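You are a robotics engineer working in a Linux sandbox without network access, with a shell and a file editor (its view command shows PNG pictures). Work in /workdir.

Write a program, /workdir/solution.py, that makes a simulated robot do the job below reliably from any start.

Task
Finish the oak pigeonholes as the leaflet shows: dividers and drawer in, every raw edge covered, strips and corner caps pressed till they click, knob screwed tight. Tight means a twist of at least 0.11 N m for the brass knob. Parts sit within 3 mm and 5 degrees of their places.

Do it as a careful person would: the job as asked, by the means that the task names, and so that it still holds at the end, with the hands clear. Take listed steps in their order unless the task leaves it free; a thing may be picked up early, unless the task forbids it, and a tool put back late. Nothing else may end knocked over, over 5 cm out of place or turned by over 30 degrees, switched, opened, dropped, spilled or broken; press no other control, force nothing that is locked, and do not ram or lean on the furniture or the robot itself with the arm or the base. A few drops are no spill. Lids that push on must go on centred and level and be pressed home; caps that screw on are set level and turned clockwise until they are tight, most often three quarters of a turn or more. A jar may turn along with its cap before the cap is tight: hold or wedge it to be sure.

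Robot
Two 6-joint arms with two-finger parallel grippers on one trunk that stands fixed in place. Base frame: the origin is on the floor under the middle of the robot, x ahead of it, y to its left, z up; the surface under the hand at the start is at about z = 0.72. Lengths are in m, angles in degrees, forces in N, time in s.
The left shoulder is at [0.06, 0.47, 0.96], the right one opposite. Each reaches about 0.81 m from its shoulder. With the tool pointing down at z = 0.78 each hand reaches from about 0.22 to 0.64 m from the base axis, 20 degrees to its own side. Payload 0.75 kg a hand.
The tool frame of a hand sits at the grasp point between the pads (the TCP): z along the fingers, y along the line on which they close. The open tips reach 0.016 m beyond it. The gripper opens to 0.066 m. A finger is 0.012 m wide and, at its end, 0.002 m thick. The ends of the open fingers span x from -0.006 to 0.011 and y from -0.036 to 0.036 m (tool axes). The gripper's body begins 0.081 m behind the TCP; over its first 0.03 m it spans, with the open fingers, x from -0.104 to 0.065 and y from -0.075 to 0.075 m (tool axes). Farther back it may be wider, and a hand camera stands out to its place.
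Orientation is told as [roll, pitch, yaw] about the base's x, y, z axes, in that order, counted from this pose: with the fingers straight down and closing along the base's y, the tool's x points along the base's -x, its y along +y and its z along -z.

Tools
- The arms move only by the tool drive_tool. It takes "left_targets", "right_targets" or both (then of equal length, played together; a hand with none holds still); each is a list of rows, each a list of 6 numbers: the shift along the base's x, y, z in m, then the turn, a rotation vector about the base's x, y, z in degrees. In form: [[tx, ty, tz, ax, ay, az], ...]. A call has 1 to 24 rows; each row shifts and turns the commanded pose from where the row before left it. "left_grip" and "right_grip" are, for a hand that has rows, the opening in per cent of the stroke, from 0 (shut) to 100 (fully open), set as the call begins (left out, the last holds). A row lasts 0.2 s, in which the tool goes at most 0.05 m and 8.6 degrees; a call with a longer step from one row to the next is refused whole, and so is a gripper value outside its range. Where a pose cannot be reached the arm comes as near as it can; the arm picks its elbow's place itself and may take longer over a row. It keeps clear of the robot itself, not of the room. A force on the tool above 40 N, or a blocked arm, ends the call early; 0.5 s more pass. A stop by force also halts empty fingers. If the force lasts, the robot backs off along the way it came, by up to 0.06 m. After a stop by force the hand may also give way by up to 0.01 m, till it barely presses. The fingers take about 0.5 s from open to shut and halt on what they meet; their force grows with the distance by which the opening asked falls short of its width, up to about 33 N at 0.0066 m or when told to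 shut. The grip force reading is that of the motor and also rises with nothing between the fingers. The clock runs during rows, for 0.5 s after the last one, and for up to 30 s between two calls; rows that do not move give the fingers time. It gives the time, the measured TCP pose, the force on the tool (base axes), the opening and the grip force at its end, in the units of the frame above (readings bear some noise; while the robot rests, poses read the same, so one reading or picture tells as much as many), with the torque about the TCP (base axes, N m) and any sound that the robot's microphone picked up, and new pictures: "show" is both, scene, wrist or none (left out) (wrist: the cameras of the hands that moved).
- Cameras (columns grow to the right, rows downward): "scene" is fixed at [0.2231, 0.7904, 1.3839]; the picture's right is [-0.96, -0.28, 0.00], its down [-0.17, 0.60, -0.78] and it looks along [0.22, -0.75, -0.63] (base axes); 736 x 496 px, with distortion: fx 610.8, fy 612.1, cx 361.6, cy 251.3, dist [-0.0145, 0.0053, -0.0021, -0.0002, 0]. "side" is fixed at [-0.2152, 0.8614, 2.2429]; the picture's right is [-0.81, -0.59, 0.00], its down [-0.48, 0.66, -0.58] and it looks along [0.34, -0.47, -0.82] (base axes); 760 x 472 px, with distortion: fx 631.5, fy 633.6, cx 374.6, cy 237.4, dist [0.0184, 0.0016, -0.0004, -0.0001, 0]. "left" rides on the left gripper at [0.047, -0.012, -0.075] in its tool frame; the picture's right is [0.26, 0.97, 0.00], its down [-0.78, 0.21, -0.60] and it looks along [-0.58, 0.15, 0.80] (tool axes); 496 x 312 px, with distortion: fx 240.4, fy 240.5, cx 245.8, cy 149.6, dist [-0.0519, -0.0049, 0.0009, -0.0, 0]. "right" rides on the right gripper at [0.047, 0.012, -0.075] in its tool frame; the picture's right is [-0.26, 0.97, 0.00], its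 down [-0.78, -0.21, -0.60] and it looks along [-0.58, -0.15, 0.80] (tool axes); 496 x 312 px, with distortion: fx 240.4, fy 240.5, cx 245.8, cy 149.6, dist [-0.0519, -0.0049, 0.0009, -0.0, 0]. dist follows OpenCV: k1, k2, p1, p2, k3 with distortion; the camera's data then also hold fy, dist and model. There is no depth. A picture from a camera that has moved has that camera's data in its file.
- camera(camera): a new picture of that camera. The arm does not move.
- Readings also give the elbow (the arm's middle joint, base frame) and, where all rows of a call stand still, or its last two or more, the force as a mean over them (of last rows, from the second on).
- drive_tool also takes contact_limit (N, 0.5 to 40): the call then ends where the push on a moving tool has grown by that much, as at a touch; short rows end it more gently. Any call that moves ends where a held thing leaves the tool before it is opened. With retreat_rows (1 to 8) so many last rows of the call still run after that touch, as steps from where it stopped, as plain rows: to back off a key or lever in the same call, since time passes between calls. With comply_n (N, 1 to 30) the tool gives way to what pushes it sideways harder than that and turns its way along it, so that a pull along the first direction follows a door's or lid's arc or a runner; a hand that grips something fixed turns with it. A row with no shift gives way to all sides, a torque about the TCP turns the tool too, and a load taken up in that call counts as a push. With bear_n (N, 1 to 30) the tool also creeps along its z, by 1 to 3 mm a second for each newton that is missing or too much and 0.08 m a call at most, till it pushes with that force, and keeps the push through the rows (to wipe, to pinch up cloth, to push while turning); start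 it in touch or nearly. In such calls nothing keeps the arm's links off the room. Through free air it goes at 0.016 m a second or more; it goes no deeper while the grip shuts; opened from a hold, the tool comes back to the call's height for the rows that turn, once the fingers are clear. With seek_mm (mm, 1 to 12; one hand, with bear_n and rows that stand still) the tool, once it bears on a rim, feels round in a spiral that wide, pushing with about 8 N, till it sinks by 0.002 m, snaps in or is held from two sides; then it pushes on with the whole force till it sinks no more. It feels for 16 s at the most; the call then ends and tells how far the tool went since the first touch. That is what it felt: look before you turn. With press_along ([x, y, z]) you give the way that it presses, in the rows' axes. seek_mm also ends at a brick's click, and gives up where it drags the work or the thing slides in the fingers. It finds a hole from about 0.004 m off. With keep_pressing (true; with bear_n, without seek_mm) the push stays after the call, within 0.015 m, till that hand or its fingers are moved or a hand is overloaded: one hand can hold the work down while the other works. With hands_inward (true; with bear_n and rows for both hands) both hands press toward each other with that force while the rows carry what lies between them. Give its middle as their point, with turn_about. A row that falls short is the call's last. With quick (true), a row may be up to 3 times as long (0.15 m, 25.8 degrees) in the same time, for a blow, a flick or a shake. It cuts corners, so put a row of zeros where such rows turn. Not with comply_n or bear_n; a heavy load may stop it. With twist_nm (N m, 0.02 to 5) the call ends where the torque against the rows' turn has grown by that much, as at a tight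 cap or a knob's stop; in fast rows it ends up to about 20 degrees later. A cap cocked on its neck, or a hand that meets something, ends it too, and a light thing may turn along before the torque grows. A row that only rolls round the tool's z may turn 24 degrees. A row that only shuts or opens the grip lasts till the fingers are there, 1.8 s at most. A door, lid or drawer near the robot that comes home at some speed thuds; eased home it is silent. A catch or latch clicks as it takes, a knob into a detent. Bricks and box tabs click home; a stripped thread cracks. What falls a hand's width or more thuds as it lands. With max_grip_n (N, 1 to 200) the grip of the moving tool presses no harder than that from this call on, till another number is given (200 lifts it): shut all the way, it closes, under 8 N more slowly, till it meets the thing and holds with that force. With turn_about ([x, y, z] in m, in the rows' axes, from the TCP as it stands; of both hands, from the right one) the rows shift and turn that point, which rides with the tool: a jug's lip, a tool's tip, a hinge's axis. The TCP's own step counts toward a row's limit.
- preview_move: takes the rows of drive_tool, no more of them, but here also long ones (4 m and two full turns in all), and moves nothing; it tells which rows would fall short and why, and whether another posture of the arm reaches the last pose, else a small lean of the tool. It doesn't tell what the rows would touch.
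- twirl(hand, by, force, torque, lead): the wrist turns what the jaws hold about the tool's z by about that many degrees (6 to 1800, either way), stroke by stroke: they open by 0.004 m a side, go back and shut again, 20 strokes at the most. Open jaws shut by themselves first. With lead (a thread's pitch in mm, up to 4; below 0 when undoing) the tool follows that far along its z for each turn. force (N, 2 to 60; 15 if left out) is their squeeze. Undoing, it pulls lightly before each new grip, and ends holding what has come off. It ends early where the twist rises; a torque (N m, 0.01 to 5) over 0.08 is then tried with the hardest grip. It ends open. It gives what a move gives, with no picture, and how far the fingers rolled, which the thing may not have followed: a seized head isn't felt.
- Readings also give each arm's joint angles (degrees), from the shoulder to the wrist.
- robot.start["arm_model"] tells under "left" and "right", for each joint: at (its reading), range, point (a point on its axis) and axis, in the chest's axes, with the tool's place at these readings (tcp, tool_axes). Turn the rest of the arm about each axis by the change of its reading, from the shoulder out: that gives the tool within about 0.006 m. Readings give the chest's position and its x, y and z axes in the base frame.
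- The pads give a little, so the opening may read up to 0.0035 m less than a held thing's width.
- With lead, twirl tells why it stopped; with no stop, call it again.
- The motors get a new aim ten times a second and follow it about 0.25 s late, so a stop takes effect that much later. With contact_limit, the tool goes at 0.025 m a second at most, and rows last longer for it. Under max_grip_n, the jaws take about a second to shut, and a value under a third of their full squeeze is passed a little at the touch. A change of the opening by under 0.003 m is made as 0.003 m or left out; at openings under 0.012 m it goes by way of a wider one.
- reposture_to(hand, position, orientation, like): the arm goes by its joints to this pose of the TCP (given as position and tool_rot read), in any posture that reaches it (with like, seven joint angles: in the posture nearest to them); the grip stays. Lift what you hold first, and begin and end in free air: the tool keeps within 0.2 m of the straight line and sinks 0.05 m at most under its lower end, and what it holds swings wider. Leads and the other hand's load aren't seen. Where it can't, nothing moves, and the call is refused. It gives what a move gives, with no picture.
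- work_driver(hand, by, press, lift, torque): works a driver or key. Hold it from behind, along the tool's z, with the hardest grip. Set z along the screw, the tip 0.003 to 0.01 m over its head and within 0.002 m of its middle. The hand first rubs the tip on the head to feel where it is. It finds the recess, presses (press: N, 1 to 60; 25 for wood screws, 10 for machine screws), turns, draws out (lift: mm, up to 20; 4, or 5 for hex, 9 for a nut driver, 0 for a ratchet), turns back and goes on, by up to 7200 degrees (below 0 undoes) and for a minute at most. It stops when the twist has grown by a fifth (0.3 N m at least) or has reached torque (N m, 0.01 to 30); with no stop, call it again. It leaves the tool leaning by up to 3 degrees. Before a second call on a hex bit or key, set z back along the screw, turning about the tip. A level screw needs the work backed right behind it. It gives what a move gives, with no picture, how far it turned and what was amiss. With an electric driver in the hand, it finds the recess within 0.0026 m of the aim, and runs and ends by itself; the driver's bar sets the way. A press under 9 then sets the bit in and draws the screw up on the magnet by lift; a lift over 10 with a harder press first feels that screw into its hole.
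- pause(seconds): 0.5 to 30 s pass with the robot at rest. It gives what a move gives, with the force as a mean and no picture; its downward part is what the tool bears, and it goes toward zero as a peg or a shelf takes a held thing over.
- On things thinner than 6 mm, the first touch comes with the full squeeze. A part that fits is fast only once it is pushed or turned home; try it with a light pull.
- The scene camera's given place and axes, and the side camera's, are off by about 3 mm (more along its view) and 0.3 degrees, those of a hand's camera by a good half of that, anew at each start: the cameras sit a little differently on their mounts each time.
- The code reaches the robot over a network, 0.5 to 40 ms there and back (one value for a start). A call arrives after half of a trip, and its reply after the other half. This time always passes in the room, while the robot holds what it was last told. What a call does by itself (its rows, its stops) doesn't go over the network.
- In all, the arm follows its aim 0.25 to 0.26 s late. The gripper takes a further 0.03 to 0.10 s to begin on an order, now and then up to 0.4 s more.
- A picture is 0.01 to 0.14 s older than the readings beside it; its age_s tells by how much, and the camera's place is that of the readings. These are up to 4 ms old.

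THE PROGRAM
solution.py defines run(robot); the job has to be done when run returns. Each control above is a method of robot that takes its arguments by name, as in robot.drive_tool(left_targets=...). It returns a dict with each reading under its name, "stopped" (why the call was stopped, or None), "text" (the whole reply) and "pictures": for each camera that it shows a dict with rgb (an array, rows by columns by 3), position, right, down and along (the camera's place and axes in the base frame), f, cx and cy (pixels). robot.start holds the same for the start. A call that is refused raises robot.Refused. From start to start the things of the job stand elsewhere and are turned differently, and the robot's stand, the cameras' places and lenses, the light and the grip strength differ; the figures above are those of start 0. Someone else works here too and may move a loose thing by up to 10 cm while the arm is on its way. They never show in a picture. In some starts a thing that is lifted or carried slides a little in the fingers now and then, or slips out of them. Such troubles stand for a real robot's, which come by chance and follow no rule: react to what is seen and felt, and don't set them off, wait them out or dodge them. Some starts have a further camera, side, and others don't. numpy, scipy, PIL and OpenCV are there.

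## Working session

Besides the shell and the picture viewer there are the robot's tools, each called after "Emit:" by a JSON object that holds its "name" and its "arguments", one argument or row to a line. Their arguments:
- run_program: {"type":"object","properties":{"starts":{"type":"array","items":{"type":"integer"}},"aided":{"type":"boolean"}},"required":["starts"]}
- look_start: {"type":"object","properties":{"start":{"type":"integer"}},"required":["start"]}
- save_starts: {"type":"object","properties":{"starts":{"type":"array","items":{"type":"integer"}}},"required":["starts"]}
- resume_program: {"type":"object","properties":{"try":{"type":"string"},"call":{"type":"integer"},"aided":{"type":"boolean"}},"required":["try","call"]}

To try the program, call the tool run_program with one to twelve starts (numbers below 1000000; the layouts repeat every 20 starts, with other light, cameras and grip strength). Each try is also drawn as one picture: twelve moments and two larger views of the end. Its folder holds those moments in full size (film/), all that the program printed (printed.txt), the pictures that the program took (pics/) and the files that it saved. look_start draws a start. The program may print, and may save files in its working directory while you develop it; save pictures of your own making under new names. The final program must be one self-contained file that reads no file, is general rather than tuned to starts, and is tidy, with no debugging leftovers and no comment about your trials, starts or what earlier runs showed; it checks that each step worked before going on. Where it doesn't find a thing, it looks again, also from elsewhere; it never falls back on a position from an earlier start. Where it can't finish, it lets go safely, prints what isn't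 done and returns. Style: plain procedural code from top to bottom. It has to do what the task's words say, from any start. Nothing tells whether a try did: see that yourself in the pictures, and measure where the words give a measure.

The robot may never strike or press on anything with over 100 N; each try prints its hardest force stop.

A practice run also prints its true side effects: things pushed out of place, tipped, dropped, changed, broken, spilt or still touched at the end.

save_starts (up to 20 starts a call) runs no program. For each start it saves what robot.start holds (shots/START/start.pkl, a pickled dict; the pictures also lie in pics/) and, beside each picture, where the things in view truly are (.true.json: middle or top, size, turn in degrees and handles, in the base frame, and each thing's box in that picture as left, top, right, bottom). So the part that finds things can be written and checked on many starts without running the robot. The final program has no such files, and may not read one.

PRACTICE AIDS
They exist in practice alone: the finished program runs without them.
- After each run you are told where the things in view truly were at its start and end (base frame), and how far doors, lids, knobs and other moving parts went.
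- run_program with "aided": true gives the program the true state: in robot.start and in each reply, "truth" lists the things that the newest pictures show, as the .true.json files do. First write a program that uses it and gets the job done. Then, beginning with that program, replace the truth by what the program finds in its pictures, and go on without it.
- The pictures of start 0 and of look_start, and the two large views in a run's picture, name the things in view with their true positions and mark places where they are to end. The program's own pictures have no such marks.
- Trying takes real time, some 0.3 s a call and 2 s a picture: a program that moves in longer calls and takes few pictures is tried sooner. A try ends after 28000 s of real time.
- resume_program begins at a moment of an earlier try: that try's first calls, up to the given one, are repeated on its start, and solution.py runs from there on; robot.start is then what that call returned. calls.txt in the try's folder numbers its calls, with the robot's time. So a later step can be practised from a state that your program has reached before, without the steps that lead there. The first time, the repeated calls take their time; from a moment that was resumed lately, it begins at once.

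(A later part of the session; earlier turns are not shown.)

View /workdir/tmp/m.png

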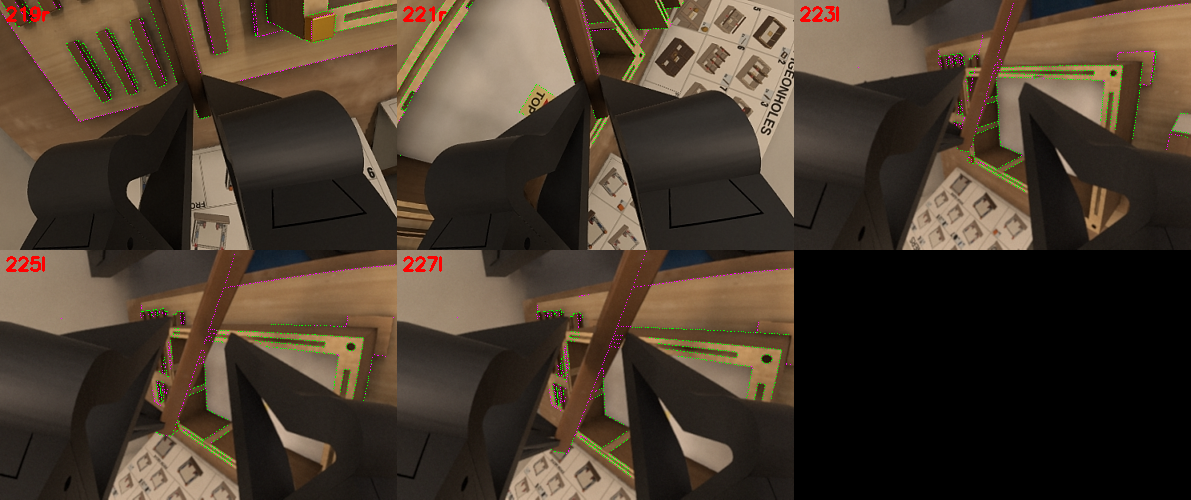

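```bash
cd /workdir; wc -l src/*.py; cat src/h_job.py
```

```text
    69 src/a_head.py
    65 src/b_paint.py
   150 src/b_shapes.py
   237 src/c_vision.py
    67 src/c_wsearch.py
   154 src/c_xfallen.py
    76 src/d_kin.py
   164 src/e_track.py
   116 src/f_move.py
   247 src/g_plan.py
   708 src/h_job.py
  2053 total


# ---------------------------------------------------------------- getting about and looking

TRAVEL_HEIGHT = 135.0
PARKED = {"left": tool_at((-90, 330, 210), 0), "right": tool_at((-90, -330, 210), 0)}
CARCASS_PLAY = spread(0.6, 0.6, 0.1, 0.02, 0.02, 0.15)
IN_NEST = spread(0.4, 0.4, 0.15, 0.2, 0.2, 0.6)
ASTRAY = spread(3, 3, 0.3, 0.2, 0.2, 3)


def travel_pose(cell, arm, T):
    """The pose above T at which the hand and its load pass over everything, drawn in if that is far out."""
    lowest = apply(T, TIP)[2]
    if arm["held"]:
        part = cell["parts"][arm["held"]]
        lowest = min(lowest, apply(T @ arm["grasp"], (0, 0, -part["foot"][2]))[2],
                     apply(T @ arm["grasp"], part["shape"]["points"])[:, 2].min() + 10)
    T = raised(T, max(TRAVEL_HEIGHT - lowest, 0))
    way = to_shoulder(arm, T)
    return pose(*way[:2] * max(1 - 578 / np.linalg.norm(way), 0)) @ T


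def ways_to(cell, arm, target):
    """Lists of poses up, across and down to the target: straight, then by detours, then joint by joint."""
    up, over = travel_pose(cell, arm, tool_pose(arm)), travel_pose(cell, arm, target)
    yield [up, over, target]
    for higher, (gone, turned) in product((0, 70), ((0.8, 0), (0.2, 1))):
        yield [up, raised(shifted(up, gap(over, up) * np.repeat((gone, turned), 3)), higher), over, target]
    swing = np.linspace(joints_for(arm, up, arm["joints"])[0], posture_for(arm, over)[0], 9)[1:-1]
    yield [up, *(travel_pose(cell, arm, tool_pose({**arm, "joints": joints})) for joints in swing), over, target]


def way_to(cell, arm, target):
    """A way to the target on which the wrist neither straightens nor runs out of turn, or None."""
    for way in ways_to(cell, arm, target):
        try:
            joint_path(arm, way, 35, 7)
        except Trouble:
            continue
        return way
    return None


def travel(cell, arm, target, **options):
    """Takes the hand over everything to the target."""
    for _ in range(3):
        way = way_to(cell, arm, target)
        if way is None:
            break
        move(cell, arm, *way, **options)
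        if np.linalg.norm(gap(target, tool_pose(arm))[:3]) < 12:
            return
    raise Trouble(f"the {arm['hand']} hand doesn't get to {np.round(target[:3, 3])}")


def call_up(cell, hand):
    """Gives one arm, with the other parked out of its way."""
    for other, arm in cell["arms"].items():
        if other != hand and np.linalg.norm(gap(PARKED[other], tool_pose(arm))[:3]) > 30:
            travel(cell, arm, PARKED[other])
    cell["arms"][hand]["cov"][BASE, BASE] += CARCASS_PLAY
    return cell["arms"][hand]


def look(cell, arm, at_carcass=False):
    """Takes a picture and corrects the hand and its load by it; gives the view, or None if nothing fitted."""
    view, held = picture_from(cell, arm), {one["held"] for one in cell["arms"].values()}
    known = [name for name in cell["bodies"] if name not in cell["loose"] | held]
    good = at_carcass and locate_hand(cell, arm, view, ["carcass"] + cell["fitted"])
    good = good or locate_hand(cell, arm, view, known)
    if arm["held"]:
        locate_held(cell, arm, view)
    SNAP(cell)
    return view if good else None


def see_part(cell, arm, view, name, prior):
    """Corrects a part's pose from a hand's view: True if it is there, False if not, None if it is out of sight."""
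    T, fitted, shown = fit_body(cell["bodies"], view, tool_pose(arm) @ arm["mount"], name, cell["bodies"][name][1], prior)
    NOTE("see", name, gap(T, cell["bodies"][name][1]), fitted, shown)
    if shown < 12:
        return None
    if fitted > 0.45 * shown:
        place_body(cell, name, T)
    return fitted > (0.45 if name in cell["loose"] else 0.25) * shown


# ---------------------------------------------------------------- searching for a part

NEAR, FAR = np.array([-31.0, 0.0, 66.0]), np.array([-95.0, 0.0, 200.0])
BOARD_SPOTS = [(0, -280), (0, 280), (0, -60), (0, 60), (0, -480), (0, 480)]
OUT_OF_SIGHT = pose(z=-500)


def survey(cell, point, sight, spins, tilts):
    """Views of a point from several sides, each with the point at the given place in the tool's frame."""
    arm = call_up(cell, "left" if point[1] > 0 else "right")
    heading = np.degrees(np.arctan2(*-to_shoulder(arm, tool_at(point, 0))[1::-1]))
    for spin in spins:
        for back, tilt, lean in product((1, 1.6), tilts, (0, 15, 30, -15, 45)):
            spot = pose(*point, heading, -lean) @ pose(yaw=spin, pitch=-tilt) @ DOWN @ pose(*-back * sight)
            if (reaches(arm, spot) and all(hand_is_clear(cell["bodies"], raised(spot, z), 66) for z in (-8, 30))
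                    and way_to(cell, arm, spot)):
                travel(cell, arm, spot, grip=66)
                view = look(cell, arm)
                if view:
                    yield view, tool_pose(arm) @ arm["mount"]
                break


def search_standing(cell, part, centre, facing):
    """Looks about a spot for a divider or the drawer, which may have been moved but still stands."""
    name = part["name"]
    for view, camera in survey(cell, (*centre, part["foot"][2]), FAR, (0, -50, 50), (0,)):
        found, most = None, 20
        for T in likely_poses(view, camera, part["shape"], pose(*centre, part["foot"][2]), 130, 5):
            T, fitted, shown = fit_body(cell["bodies"], view, camera, name, T, ASTRAY)
            NOTE("search", name, to_step(T), fitted, shown)
            merit = fitted * (1.15 if T[:3, 0] @ facing > 0 else 1.0)
            if fitted > 0.55 * shown and merit > most:
                found, most = T, merit
        if found is not None:
            return found
    return None


def search_fallen(cell, part, centre):
    """Looks about a spot for a strip, a cap or the knob, first from afar and then from close by."""
    def clues(*how):
        return [add_clues(view, camera, cell["bodies"], part) for view, camera in survey(cell, *how)]

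    for _ in range(2):
        wide = clues((*centre, 40), FAR, (0, -70, 70), (0,))
        if len(wide) < 2:
            return None
        rough, odds = rough_pose(wide, part, centre, 220)
        NOTE("rough", part["name"], to_step(rough), odds, len(wide))
        if odds < 0.5:
            return None
        close = clues(rough[:3, 3], NEAR, (0, -70, -140, 70, 140), (22, 0))
        rough = rough_pose(wide + close, part, rough[:2, 3], 30 + part["size"][0] / 2)[0]
        T = fallen_pose(wide + close, cell["bodies"], part, rough)
        odds = evidence(close, part, T)
        NOTE("fallen", part["name"], T[:3, 3], Rotation.from_matrix(T[:3, :3]).as_euler("ZYX", degrees=True), odds, len(close))
        if odds is not None and odds > 0.2:
            return T
    return None


def search(cell, name):
    """Finds a part that is missing: near where it was last, else anywhere on the board."""
    part, last = cell["parts"][name], cell["bodies"][name][1]
    cell["loose"].add(name)
    place_body(cell, name, OUT_OF_SIGHT)
    for centre in [last[:2, 3]] + sorted(BOARD_SPOTS, key=lambda spot: np.linalg.norm(spot - last[:2, 3])):
        small = part["kind"] in SMALL
        T = search_fallen(cell, part, centre) if small else search_standing(cell, part, centre, last[:3, 0])
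        if T is not None:
            break
    else:
        raise Trouble(f"the {name} is nowhere to be seen")
    # A small part that has dropped back into a slot or hole sits exactly there.
    places = [other[key] for other in cell["parts"].values() if small and other["size"] == part["size"]
              for key in ("nest", "home")]
    for place, turn in product(places, part["turns"]):
        off = to_step(inv(place @ pose(yaw=turn)) @ T)
        if part["kind"] == "strip" and np.all(np.abs(off) < (2.5, 2.5, 2, 20, 1.5, 1.5)):
            T = place @ pose(yaw=turn)
            cell["loose"].discard(name)
    place_body(cell, name, T)
    CHECK(cell, "found " + name)


def shows(cell, arm, view, part, least):
    """Whether a hand's view has at least so much evidence of a small part at its pose, or can't see that spot."""
    clues = add_clues(view, tool_pose(arm) @ arm["mount"], without(cell["bodies"], part["name"]), part)
    odds = evidence([clues], part, cell["bodies"][part["name"]][1])
    NOTE("shows", part["name"], odds)
    return odds is None or odds > least


def is_in_place(cell, arm, part):
    """Looks whether a small part that the hand has just left is still there; searches for it if not."""
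    name, T = part["name"], cell["bodies"][part["name"]][1]
    view = look(cell, arm, True)
    if not view or shows(cell, arm, view, part, 0.3):
        return True
    search(cell, name)
    off = to_step(inv(T) @ cell["bodies"][name][1])
    return np.linalg.norm(off[:3]) < 3 and cell["bodies"][name][1][2, 2] > 0.96


# ---------------------------------------------------------------- taking a part

GRASP_PLAY = {None: (0.5, 0.3, 0.4, 1.2, 1.0, 0.8), "strip": (0.5, 0.3, 0.4, 1.2, 0.25, 0.8),
              "drawer": (0.5, 0.7, 0.4, 3.0, 1.0, 0.8)}
PAD_GIVE = 1.2


def still_there(cell, arm, name):
    """Looks whether the part, and the loose things about it, are where they were thought to be."""
    view = look(cell, arm)
    if not view:
        return True
    for other in [name] + sorted(cell["loose"] - {name}):
        if lies_fallen(cell, other):
            gone = not shows(cell, arm, view, cell["parts"][other], 0.0)
        else:
            gone = see_part(cell, arm, view, other, ASTRAY if other in cell["loose"] else IN_NEST) is False
        if gone:
            search(cell, other)
            return False
    return True


def hold(cell, arm, part, plan, doubt):
    """Notes how the part sits in the shut fingers, which centre it and turn it square to their faces."""
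    name = part["name"]
    off = to_step(pose(*-TIP) @ inv(tool_pose(arm)) @ cell["bodies"][name][1] @ inv(plan["grasp"]) @ pose(*TIP))
    arm["grasp"] = arm["grasped"] = pose(*TIP) @ from_step(off * (1, 0, 1, 0, 1, 0)) @ pose(*-TIP) @ plan["grasp"]
    arm["held"], arm["play"] = name, doubt ** 2 * spread(*GRASP_PLAY.get(part["kind"], GRASP_PLAY[None]))
    cell["loose"].discard(name)


def take(cell, arm, part, plan):
    """Picks the part up; tells whether that worked."""
    name, fallen = part["name"], lies_fallen(cell, part["name"])

    def above(height):
        T = cell["bodies"][name][1] @ inv(plan["grasp"])
        return pose(*height * np.cross(T[:3, 1], np.cross((0, 0, 1), T[:3, 1]))) @ T

    high = above(plan["depth"] + 35)
    travel(cell, arm, raised(high, max(115 - apply(high, TIP)[2], 0)), grip=plan["opening"])
    for height, stride in ((plan["depth"] + 14, 15), (0, 7)):
        if not still_there(cell, arm, name):
            return False
        move(cell, arm, above(height), stride=stride)
    look(cell, arm)
    if np.linalg.norm(gap(above(0), tool_pose(arm))[:3]) > 1.0:
        move(cell, arm, above(0))
    for deeper in (0.3, 0.8, 1.3):
        if gap(tool_pose(arm), above(0))[2] > 0.5:
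            move(cell, arm, above(-deeper))
    set_grip(cell, arm, 0)
    NOTE("grip", name, arm["width"], "of", plan["width"], gap(tool_pose(arm), above(0)))
    if abs(arm["width"] + PAD_GIVE - plan["width"]) > (1.0 if fallen else 1.4):
        set_grip(cell, arm, plan["opening"])
        move(cell, arm, above(plan["depth"] + 20), stride=10)
        if part["kind"] in SMALL:
            search(cell, name)
        return False
    hold(cell, arm, part, plan, 2.5 if fallen else 1)
    move(cell, arm, raised(tool_pose(arm), 20), stride=5)
    return True


def drag(cell, part, plan):
    """Draws a fallen part along with the shut fingers on its top, and finds it again."""
    arm, start, end = call_up(cell, plan["hand"]), plan["tool"], pose(*plan["shift"]) @ plan["tool"]
    travel(cell, arm, raised(start, 45), grip=0)
    if not still_there(cell, arm, part["name"]):
        return
    move(cell, arm, raised(start, 12), stride=10)
    look(cell, arm)
    move(cell, arm, raised(start, 3), stride=4)
    bear(cell, arm, (start, (0, 0, -7)), point=TIP_EDGE)
    bear(cell, arm, (end, (0, 0, -7)), point=TIP_EDGE, stride=3)
    NOTE("dragged", gap(tool_pose(arm), end), cell["reply"][arm["hand"] + "_force"])
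    bear(cell, arm, (raised(end, 2), (0, 0, 0)), (raised(end, 18), (0, 0, 0)), point=TIP_EDGE, stride=6)
    search(cell, part["name"])


# ---------------------------------------------------------------- handing a part over

MEETING_SPOTS = np.array(list(product((-130, -60), (-90, 0, 90), (210, 250, 290))), float)
STAND_OFF = 70.0
IN_OTHER_HAND = spread(1, 1, 1, 0.8, 0.8, 0.8)


def meeting_pose(cell, part, giving, taking):
    """A pose of the part in mid-air at which both hands hold it with ease and both cameras see the carcass, or None."""
    poses = np.tile(np.eye(4), (len(MEETING_SPOTS), 1500, 1, 1))
    poses[..., :3, :3], poses[..., :3, 3] = Rotation.random(1500, 0).as_matrix(), MEETING_SPOTS[:, None]
    poses = poses.reshape(-1, 4, 4)
    cost = 99.0 * (poses[:, 2, 3] - np.abs(poses[:, 2, 0]) * part["size"][0] / 2 < TRAVEL_HEIGHT)
    for plan in giving, taking:
        arm, tools = cell["arms"][plan["hand"]], poses @ inv(plan["grasp"])
        wrists, cameras = tools[:, :3, :3] @ WRIST + tools[:, :3, 3], tools @ arm["mount"]
        shoulder = apply(arm["base"], arm["geometry"]["points"][1])
        sight = (0, 0, RIM) - cameras[:, :3, 3]
        cost += 6 * (1 - np.sum(sight * cameras[:, :3, 2], 1) / np.linalg.norm(sight, axis=1))
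        cost += ((np.linalg.norm(wrists - shoulder, axis=1) - 440) / 120) ** 2
        cost += 99 * ((wrists[:, 2] < 200) | ((wrists[:, 1] - poses[:, 1, 3]) * np.sign(shoulder[1]) < 80))
    giver, taker = cell["arms"][giving["hand"]], cell["arms"][taking["hand"]]
    for index in np.argsort(cost)[:min(np.sum(cost < 9), 600)]:
        giver_at, taker_at = (poses[index] @ inv(plan["grasp"]) for plan in (giving, taking))
        if (all(reaches(arm, T) and reaches(arm, T @ pose(z=-STAND_OFF)) and hand_is_clear(cell["bodies"], raised(T, -25), 40)
                for arm, T in ((giver, giver_at), (taker, taker_at)))
                and way_to(cell, giver, giver_at) and way_to(cell, taker, taker_at @ pose(z=-STAND_OFF))):
            NOTE("meet", cost[index], to_step(poses[index]))
            return poses[index]
    return None


def hand_over(cell, part, giving, taking):
    """Passes the held part to the other hand; tells whether that one has it."""
    giver, taker = cell["arms"][giving["hand"]], cell["arms"][taking["hand"]]

    def before(distance):
        return cell["bodies"][part["name"]][1] @ inv(taking["grasp"]) @ pose(z=-distance)

    move(cell, giver, travel_pose(cell, giver, tool_pose(giver)))
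    look(cell, giver)
    meeting = meeting_pose(cell, part, {**giving, "grasp": giver["grasp"]}, taking)
< truncated lines 330-410 >
...   for _ in range(3):
        play = 0.0
        for side in (1, -1):
            guide(cell, arm, part, plan, (1, 2.3 * side, -part["loose"]), (0.8, 1.2 * side, -3), stride=1.5)
            play += side * off_middle(cell, part, plan)[1]
        NOTE("rocked", part["name"], play, off_middle(cell, part, plan), depth_in(cell, part, plan))
        if play < 2.8 and depth_in(cell, part, plan) > 3.2:
            guide(cell, arm, part, plan, (0, 0, -part["loose"]), (0, 0, -2))
            return True
    return False


def lower(cell, arm, part, plan, goal, tries):
    """Lets the part down its hole to a depth; where it catches, it is eased up, looked at and led a little aside."""
    aside, caught = np.zeros(3), 0
    while caught < tries and depth_in(cell, part, plan) < goal - 1.5:
        depth = depth_in(cell, part, plan)
        if caught and depth > 12:
            guide(cell, arm, part, plan, (0, 0.5, -max(depth - 4, 11)), (0, 0, 1.5))
            arm["cov"][BASE, BASE] += CARCASS_PLAY
            look(cell, arm, True)
            aside = np.array([0, 0.5, 0])
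        # A long panel runs truest along the side that leads.
        detour = DETOURS[(caught + (part["size"][0] > 100 and 9 < depth < 20)) % len(DETOURS)]
        detour = np.multiply(detour, min(part["size"][1] / 16, part["loose"] / 12, 1))
        miss = np.clip(off_middle(cell, part, plan) - aside, (-2, -2, -0.5), (2, 2, 0.5))
        aside = detour - 0.5 * miss * (1, 1, part["loose"] > 20)
        aim = min(depth + (6 if depth < 24 or caught else 25), goal + 0.5)
        push = 1 if depth < 9 else 2 * (caught > 2 and depth > 24)
        guide(cell, arm, part, plan, (*aside[:2], -aim, 0, 0, aside[2]), (0, 0, -push), stride=5)
        caught = caught + 1 if depth_in(cell, part, plan) < depth + 0.4 * (aim - depth) else 0
    return caught < tries


def press_held(cell, arm, part, plan):
    """Presses the held part harder and harder until it clicks; tells whether it is well down in its hole."""
    for force in (8, 12, 16) if part["kind"] == "cap" else (9, 14, 20):
        if "snap" not in cell["heard"]:
            guide(cell, arm, part, plan, (0, 0, -part["travel"]), (0, 0, -force))
    down = "snap" in cell["heard"] or depth_in(cell, part, plan) > part["travel"] - 2.5
    NOTE("pressed", part["name"], force, cell["heard"], off_middle(cell, part, plan), depth_in(cell, part, plan))
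    guide(cell, arm, part, plan, (0, 0, -part["travel"]), (0, 0, 0))
    return down


def pressing_pose(arm, point):
    """The tool's pose with the edge of its fingertips on a point, leaning no more than the arm's reach demands."""
    way = -to_shoulder(arm, tool_at(point, 0))
    for lean in range(10, 50, 5):
        T = pose(*point, np.degrees(np.arctan2(way[1], way[0])), -lean) @ DOWN @ pose(*-TIP_EDGE)
        if np.linalg.norm(to_shoulder(arm, T)) < EASY_REACH:
            break
    return T


def press_home(cell, arm, part, seat):
    """Presses on the part's top with the shut fingers; tells whether it clicked or, if it has no catch, is down."""
    clicks = part["kind"] != "drawer"
    for along in {"strip": (0, 0.3, -0.3), "cap": (0,), "drawer": (0.15, -0.15)}[part["kind"]]:
        spot = pressing_pose(arm, apply(seat, (along * part["size"][0], 0, 0)))
        travel(cell, arm, raised(spot, 22), grip=0)
        look(cell, arm, True)
        move(cell, arm, raised(spot, 3), stride=6)
        for force in (10, 15, 21, 27) if clicks else (3, 7, 12):
            bear(cell, arm, (spot, (0, 0, -force)), point=TIP_EDGE)
            NOTE("press", force, gap(tool_pose(arm), spot), cell["reply"][arm["hand"] + "_force"])
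            home = "snap" in cell["heard"] if clicks else gap(tool_pose(arm), spot)[2] < 1.8
            if home:
                break
        bear(cell, arm, (raised(spot, 2), (0, 0, 0)), (raised(spot, 18), (0, 0, 0)), point=TIP_EDGE, stride=6)
        if home:
            return True
    return False


def leave(cell, arm, part, plan):
    """Opens the fingers and lifts the hand off the part."""
    widths = part["size"][1] + np.array([26, 18, OPEN_TO_LEAVE])
    others = without(cell["bodies"], part["name"])
    set_grip(cell, arm, next((width for width in widths if hand_is_clear(others, tool_pose(arm), width)), widths[-1]))
    arm["held"] = None
    place_body(cell, part["name"], raised(plan["seat"], (part["travel"] - part["loose"]) * (part["kind"] in SMALL)))
    move(cell, arm, raised(tool_pose(arm), plan["depth"] + 14), stride=10)


def stand_down(cell, arm, part, plan):
    """Stands the held part on the board."""
    travel(cell, arm, raised(plan["seat"], 100) @ inv(arm["grasp"]))
    for height, stride in ((25, 15), (5, 6)):
        look(cell, arm)
        move(cell, arm, raised(plan["seat"], height) @ inv(arm["grasp"]), stride=stride)
    bear(cell, arm, (raised(plan["seat"], -1) @ inv(arm["grasp"]), (0, 0, -1)))
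    leave(cell, arm, part, plan)
    cell["loose"].add(part["name"])


def seat_held(cell, arm, part, plan):
    """Takes the part that has entered its hole as far down as it is to go; tells whether it may be let go."""
    if part["loose"] > 20:
        if not lower(cell, arm, part, plan, part["loose"], 20) and depth_in(cell, part, plan) < part["loose"] - 5:
            raise Trouble(f"the {part['name']} sticks")
        for push in (2, 0) if part["kind"] == "divider" else (0,):
            guide(cell, arm, part, plan, (0, 0, -part["loose"]), (0, 0, -push))
    elif part["kind"] in CLICKING and plan["final"]:
        return press_held(cell, arm, part, plan) or part["kind"] == "strip"
    elif part["kind"] == "cap":
        guide(cell, arm, part, plan, (0, 0, -4.5), (0, 0, 0))
    return True


def insert(cell, arm, part, plan):
    """Puts the held part into the plan's seat and leaves it there."""
    arm["cov"][BASE, BASE] += CARCASS_PLAY
    travel(cell, arm, travel_pose(cell, arm, entry_tool(arm, part, plan, 0, 0, 20, 1, 1)))
    look(cell, arm, True)
    for shift in SHIFTS:
        if enter(cell, arm, part, plan, shift) and seat_held(cell, arm, part, plan):
            return leave(cell, arm, part, plan)
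        guide(cell, arm, part, plan, (0, 0, 15), (0, 0, 0), stride=4)
    raise Trouble(f"the {part['name']} doesn't go in")


def carry(cell, part):
    """Takes the part a leg of its way home; gives the plan by which it was put down, or None if it didn't get there."""
    name, start = part["name"], cell["bodies"][part["name"]][1]
    lifting = plan = plan_carry(cell, part)
    if not plan and lies_fallen(cell, name):
        lifting, plan = next(plan_hand_over(cell, part), (None, None))
        dragging = not plan and plan_drag(cell, part)
        if dragging:
            NOTE("PLAN DRAG", name, dragging["hand"], dragging["dev"])
            return drag(cell, part, dragging)
    if not plan:
        raise Trouble(f"no hand can take the {name} to its place")
    NOTE("PLAN", name, lifting["dev"], plan["dev"], plan["final"])
    try:
        if not take(cell, call_up(cell, lifting["hand"]), part, lifting):
            return None
        if lifting is not plan:
            hand_over(cell, part, lifting, plan)
        cell["heard"] = ""
        (stand_down if plan["place"] is STAND else insert)(cell, cell["arms"][plan["hand"]], part, plan)
    except Slipped as trouble:
        print(trouble)
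        for arm in cell["arms"].values():
            arm["held"] = None
        if part["kind"] not in SMALL:
            place_body(cell, name, start)
        search(cell, name)
        return None
    return plan


def fit_part(cell, part):
    """Takes a part home, by way of the other hand where one doesn't reach."""
    name = part["name"]
    for _ in range(8):
        plan = carry(cell, part)
        if not plan:
            continue
        arm = cell["arms"][plan["hand"]]
        if part["kind"] in CLICKING and "snap" in cell["heard"]:
            twin = next(other for other in cell["parts"].values() if other["home"] is plan["place"])
            twin["home"], part["home"] = part["home"], twin["home"]
        elif not plan["final"] or part["kind"] in SMALL and not is_in_place(cell, arm, part):
            CHECK(cell, "staged " + name)
            continue
        elif part["kind"] in ("cap", "strip", "drawer") and not press_home(cell, arm, part, plan["seat"]):
            continue
        place_body(cell, name, plan["seat"])
        cell["loose"].discard(name)
        cell["fitted"].append(name)
        return
    raise Trouble(f"the {name} doesn't get home")


# ---------------------------------------------------------------- the knob

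STROKE, KNOB_OPENING = 176.0, 38.0
FREE_TURN = 5.75 * 360
TIGHT_READING = 0.25


def roll(cell, arm, angle, pace, sink=0.0, **options):
    """Turns the last joint alone, with the aim lowered by some mm meanwhile; gives the angle turned and the reply."""
    start, before = arm["aim"], arm["joints"][5]
    aims = [raised(start, -sink) @ pose(yaw=yaw) for yaw in np.linspace(0, angle, int(np.ceil(abs(angle) / pace)) + 1)]
    reply = send(cell, arm, aims + [start @ pose(yaw=angle)], **options)
    return abs(arm["joints"][5] - before), reply


def nip_up(cell, arm):
    """Turns the gripped knob degree by degree; tells whether the twist rose to that of a tight knob."""
    twists = []
    for _ in range(30):
        twists.append(roll(cell, arm, 1.0, 1.0)[1][arm["hand"] + "_ft_torque"][2])
        NOTE("nip", arm["joints"][5], twists[-1], cell["heard"])
        if twists[-1] > TIGHT_READING or np.sum(np.array(twists) > 0.8 * TIGHT_READING) > 7:
            return True
    return False


def tighten_knob(cell):
    """Turns the knob clockwise stroke by stroke, slowly toward the end of its thread, until it is tight."""
    home = cell["parts"]["knob"]["home"]

    def tool(yaw, height):
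        return pose(*home[:2, 3], RIM + STRIP_HEAD + height, yaw) @ DOWN @ pose(z=-TIP[2])

    arm = call_up(cell, min(cell["arms"], key=lambda hand: np.linalg.norm(to_shoulder(cell["arms"][hand], home @ DOWN))))
    ahead = np.degrees(np.arctan2(*-to_shoulder(arm, tool(0, 0))[1::-1]))
    travel(cell, arm, tool(ahead, 45), grip=KNOB_OPENING + 8)
    look(cell, arm, True)
    move(cell, arm, tool(ahead + STROKE / 2, 45))
    total, tight = 0.0, False
    for _ in range(26):
        start = tool(ahead + STROKE / 2, max(12 - total / 600, 8.5))
        look(cell, arm, True)
        for _ in range(3):
            if np.any(np.abs(gap(start, tool_pose(arm))[:3]) > (1.3, 1.3, 3)):
                move(cell, arm, start, stride=8)
        set_grip(cell, arm, 0)
        NOTE("knob gripped", total, arm["width"], gap(tool_pose(arm), start), cell["reply"][arm["hand"] + "_ft_torque"])
        if arm["width"] < 20:
            raise Trouble("the knob is not on the drawer")
        before, free = arm["joints"][5], FREE_TURN - total
        angle, pace, twist = (min(free, STROKE), 8, 0.15) if free > 20 else (STROKE - 30, 2, 0.08)
        turned, reply = roll(cell, arm, angle, pace, 3.0, twist_nm=twist)
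        NOTE("knob turned", turned, arm["width"], gap(tool_pose(arm), start), cell["reply"][arm["hand"] + "_ft_torque"], reply["stopped"], cell["heard"])
        total += turned
        tight = bool(reply["stopped"]) and nip_up(cell, arm)
        set_grip(cell, arm, KNOB_OPENING)
        if tight:
            break
        roll(cell, arm, -abs(arm["joints"][5] - before), 8)
    move(cell, arm, raised(tool_pose(arm), 40), stride=10)
    move(cell, arm, tool(ahead, 45))
    view = look(cell, arm, True)
    if view:
        see_part(cell, arm, view, "knob", spread(0.6, 0.6, 3, 0.5, 0.5, 0.5))
    if not tight or cell["bodies"]["knob"][1][2, 3] > home[2, 3] + 4.5:
        raise Trouble("the knob doesn't screw down tight")


# ---------------------------------------------------------------- the job

def find_start(cell):
    """Finds the kit with the fixed cameras, then each hand with its own."""
    pictures = {name: picture for name, picture in cell["reply"]["pictures"].items() if name not in cell["arms"]}
    for swing in (0, -30, 25, None):
        kits = (find_kit(cell["bodies"], picture) for picture in pictures.values())
        kit = next((kit for kit in kits if kit is not None), None)
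        if kit is not None:
            break
        if swing is None:
            raise Trouble("the kit is nowhere to be seen")
        for arm in cell["arms"].values():
            move(cell, arm, forward(arm["geometry"], np.array([swing, 0, 85, 0, 85, swing]))[0])
        pictures = {name: cell["robot"].camera(camera=name)["pictures"][name] for name in pictures}
    for arm in cell["arms"].values():
        arm["base"] = inv(kit)
        move(cell, arm, PARKED[arm["hand"]])
    for (hand, arm), side in zip(cell["arms"].items(), (1, -1)):
        seen = 0
        for x, y, yaw in ((-120, 200, -30), (-90, 330, 0), (-130, 260, -15), (-60, 280, -50), (-90, 330, 0)):
            move(cell, arm, tool_at((x, side * y, 200), side * yaw))
            seen += look(cell, arm) is not None
            if seen == 2:
                break
        else:
            raise Trouble(f"the {hand} hand's camera doesn't find the kit")


def let_go(cell, arm):
    """Frees a hand: a part that isn't in a hole is first set down on the board."""
    if arm["held"]:
        part = cell["parts"][arm["held"]]
        if apply(tool_pose(arm) @ arm["grasp"], (0, 0, -part["foot"][2]))[2] > RIM + 2:
            seats = (pose(*STAND[:2, 3], part["foot"][2], yaw) for yaw in (90, -90))
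            seat = min(seats, key=lambda T: np.linalg.norm(to_shoulder(arm, T @ inv(arm["grasp"]))))
            return stand_down(cell, arm, part, {"seat": seat, "depth": part["depths"][0]})
    arm["held"] = None
    set_grip(cell, arm, arm["width"] + OPEN_TO_LEAVE)


def run(robot):
    parts = kit_parts()
    cell = {"robot": robot, "reply": robot.start, "heard": "", "parts": parts, "bodies": kit_bodies(parts),
            "fitted": [], "loose": {"drawer"}, "arms": {hand: new_arm(robot.start, hand) for hand in PARKED}}
    for hand, arm in cell["arms"].items():
        calibrate_mount(arm, robot.start["pictures"][hand])
    try:
        find_start(cell)
    except (Trouble, robot.Refused) as trouble:
        print(f"Nothing is done: {trouble}.")
        return
    try:
        for part in parts.values():
            fit_part(cell, part)
            CHECK(cell, part["name"])
        tighten_knob(cell)
        print("The pigeonholes are finished.")
    except (Trouble, robot.Refused) as trouble:
        missing = [name for name in parts if name not in cell["fitted"]]
        print(f"Stopped: {trouble}. Not done: {', '.join(missing + ['tightening the knob'])}.")
        CHECK(cell, "failed")
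    for hand, arm in cell["arms"].items():
        try:
            let_go(cell, arm)
            travel(cell, arm, PARKED[hand])
        except (Trouble, robot.Refused) as trouble:
            print(f"The {hand} hand isn't clear: {trouble}.")
```

```bash
cd /workdir; sed -n 325,415p src/h_job.py
```

```text
            giver["grasp"] = inv(tool_pose(giver)) @ cell["bodies"][part["name"]][1]
        move(cell, taker, before(distance), stride=8)
    look(cell, taker)
    for _ in range(2):
        if np.linalg.norm(gap(before(0), tool_pose(taker))[:3]) > 1.0:
            move(cell, taker, before(0))
    set_grip(cell, taker, 0)
    NOTE("taken over", taker["width"], gap(tool_pose(taker), before(0)))
    hold(cell, taker, part, taking, 2.5)
    giver["held"] = None
    set_grip(cell, giver, giving["width"] + OPEN_TO_TAKE)
    move(cell, giver, tool_pose(giver) @ pose(z=-STAND_OFF), stride=10)
    travel(cell, giver, PARKED[giver["hand"]])
    look(cell, taker)


# ---------------------------------------------------------------- putting a part in

SHIFTS = [(0, 0), (-1.2, -0.6), (0.8, 0.8), (-1.5, 0.8), (1, -1.2), (-2.5, -1.5), (0, 0), (-1, 1.5), (-3, 0)]
DETOURS = [(0, 0, 0), (0.4, 1.2, 0), (0.8, 2, 0), (0, -1.2, 0), (0.8, 1.2, 0.4), (0.8, 1.2, -0.4), (1.6, 2.8, 0),
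           (-0.8, 0.6, 0), (0, -2.2, 0)]


def entry_tool(arm, part, plan, *where):
    return entry_pose(part, plan, *where) @ inv(arm["grasp"])


def guide(cell, arm, part, plan, where, force, **options):
    """Leads the held part toward an entry pose while its foot pushes with a force (toward the corner, and up)."""
    force = (plan["seat"] @ pose(yaw=plan["yaw"]))[:3, :3] @ np.multiply(force, (*plan["lead"], 1))
    foot = apply(arm["grasp"], (apply(inv(arm["grasp"]), TIP)[0], 0, -part["foot"][2]))
    bear(cell, arm, (entry_tool(arm, part, plan, *where), force), point=foot, **options)
    NOTE("guide", np.array(where, float), to_step(inv(entry_pose(part, plan, 0, 0, 0)) @ cell["bodies"][part["name"]][1]), cell["reply"][arm["hand"] + "_force"])


def depth_in(cell, part, plan):
    """How deep the held part's foot is in its hole: a panel's at its higher end, else at the middle."""
    length, _, depth = part["foot"]
    ends = [(s * length / 2 * (part["kind"] != "strip"), 0, -depth) for s in (-1, 1)]
    ends = apply(cell["bodies"][part["name"]][1], ends)
    return plan["seat"][2, 3] - depth + part["travel"] - ends[:, 2].max()


def off_middle(cell, part, plan):
    """How far the held part's foot lies off the middle of its hole, toward the leading corner, and its skew."""
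    foot = pose(z=-part["foot"][2], yaw=plan["yaw"])
    off = to_step(inv(plan["seat"] @ foot) @ cell["bodies"][part["name"]][1] @ foot)
    return np.r_[off[:2] * plan["lead"], off[5]]


def enter(cell, arm, part, plan, shift):
    """Sets a corner of the tilted foot into the hole, slides it into the hole's corner and stands the part up."""
    short = shift - np.array(part["short"])
    move(cell, arm, entry_tool(arm, part, plan, *short, 20, 1, 1), stride=12)
    look(cell, arm, True)
    move(cell, arm, entry_tool(arm, part, plan, *short, 6 + 4 * (part["kind"] == "strip"), 1, 1), stride=5)
    for x, y, z, dip, roll, force in part["entry"]:
        where = short[0] if x is None else x, short[1] if y is None else y, z, dip, roll
        guide(cell, arm, part, plan, where, force, stride=1.5, turn=1.2)
    if part["kind"] == "strip":
        return rock_in(cell, arm, part, plan)
    NOTE("level", part["name"], depth_in(cell, part, plan))
    if depth_in(cell, part, plan) < part["entered"][0]:
        return False
    lower(cell, arm, part, plan, min(part["loose"], 11), 3)
    look(cell, arm, True)
    NOTE("entered", part["name"], depth_in(cell, part, plan))
    return depth_in(cell, part, plan) > part["entered"][1]


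def rock_in(cell, arm, part, plan):
    """Rocks the held strip across its slot, so that it drops in; tells whether the slot holds it from both sides."""
    for _ in range(3):
        play = 0.0
        for side in (1, -1):
            guide(cell, arm, part, plan, (1, 2.3 * side, -part["loose"]), (0.8, 1.2 * side, -3), stride=1.5)
            play += side * off_middle(cell, part, plan)[1]
        NOTE("rocked", part["name"], play, off_middle(cell, part, plan), depth_in(cell, part, plan))
        if play < 2.8 and depth_in(cell, part, plan) > 3.2:
            guide(cell, arm, part, plan, (0, 0, -part["loose"]), (0, 0, -2))
            return True
    return False


def lower(cell, arm, part, plan, goal, tries):
    """Lets the part down its hole to a depth; where it catches, it is eased up, looked at and led a little aside."""
    aside, caught = np.zeros(3), 0
    while caught < tries and depth_in(cell, part, plan) < goal - 1.5:
        depth = depth_in(cell, part, plan)
        if caught and depth > 12:
            guide(cell, arm, part, plan, (0, 0.5, -max(depth - 4, 11)), (0, 0, 1.5))
```

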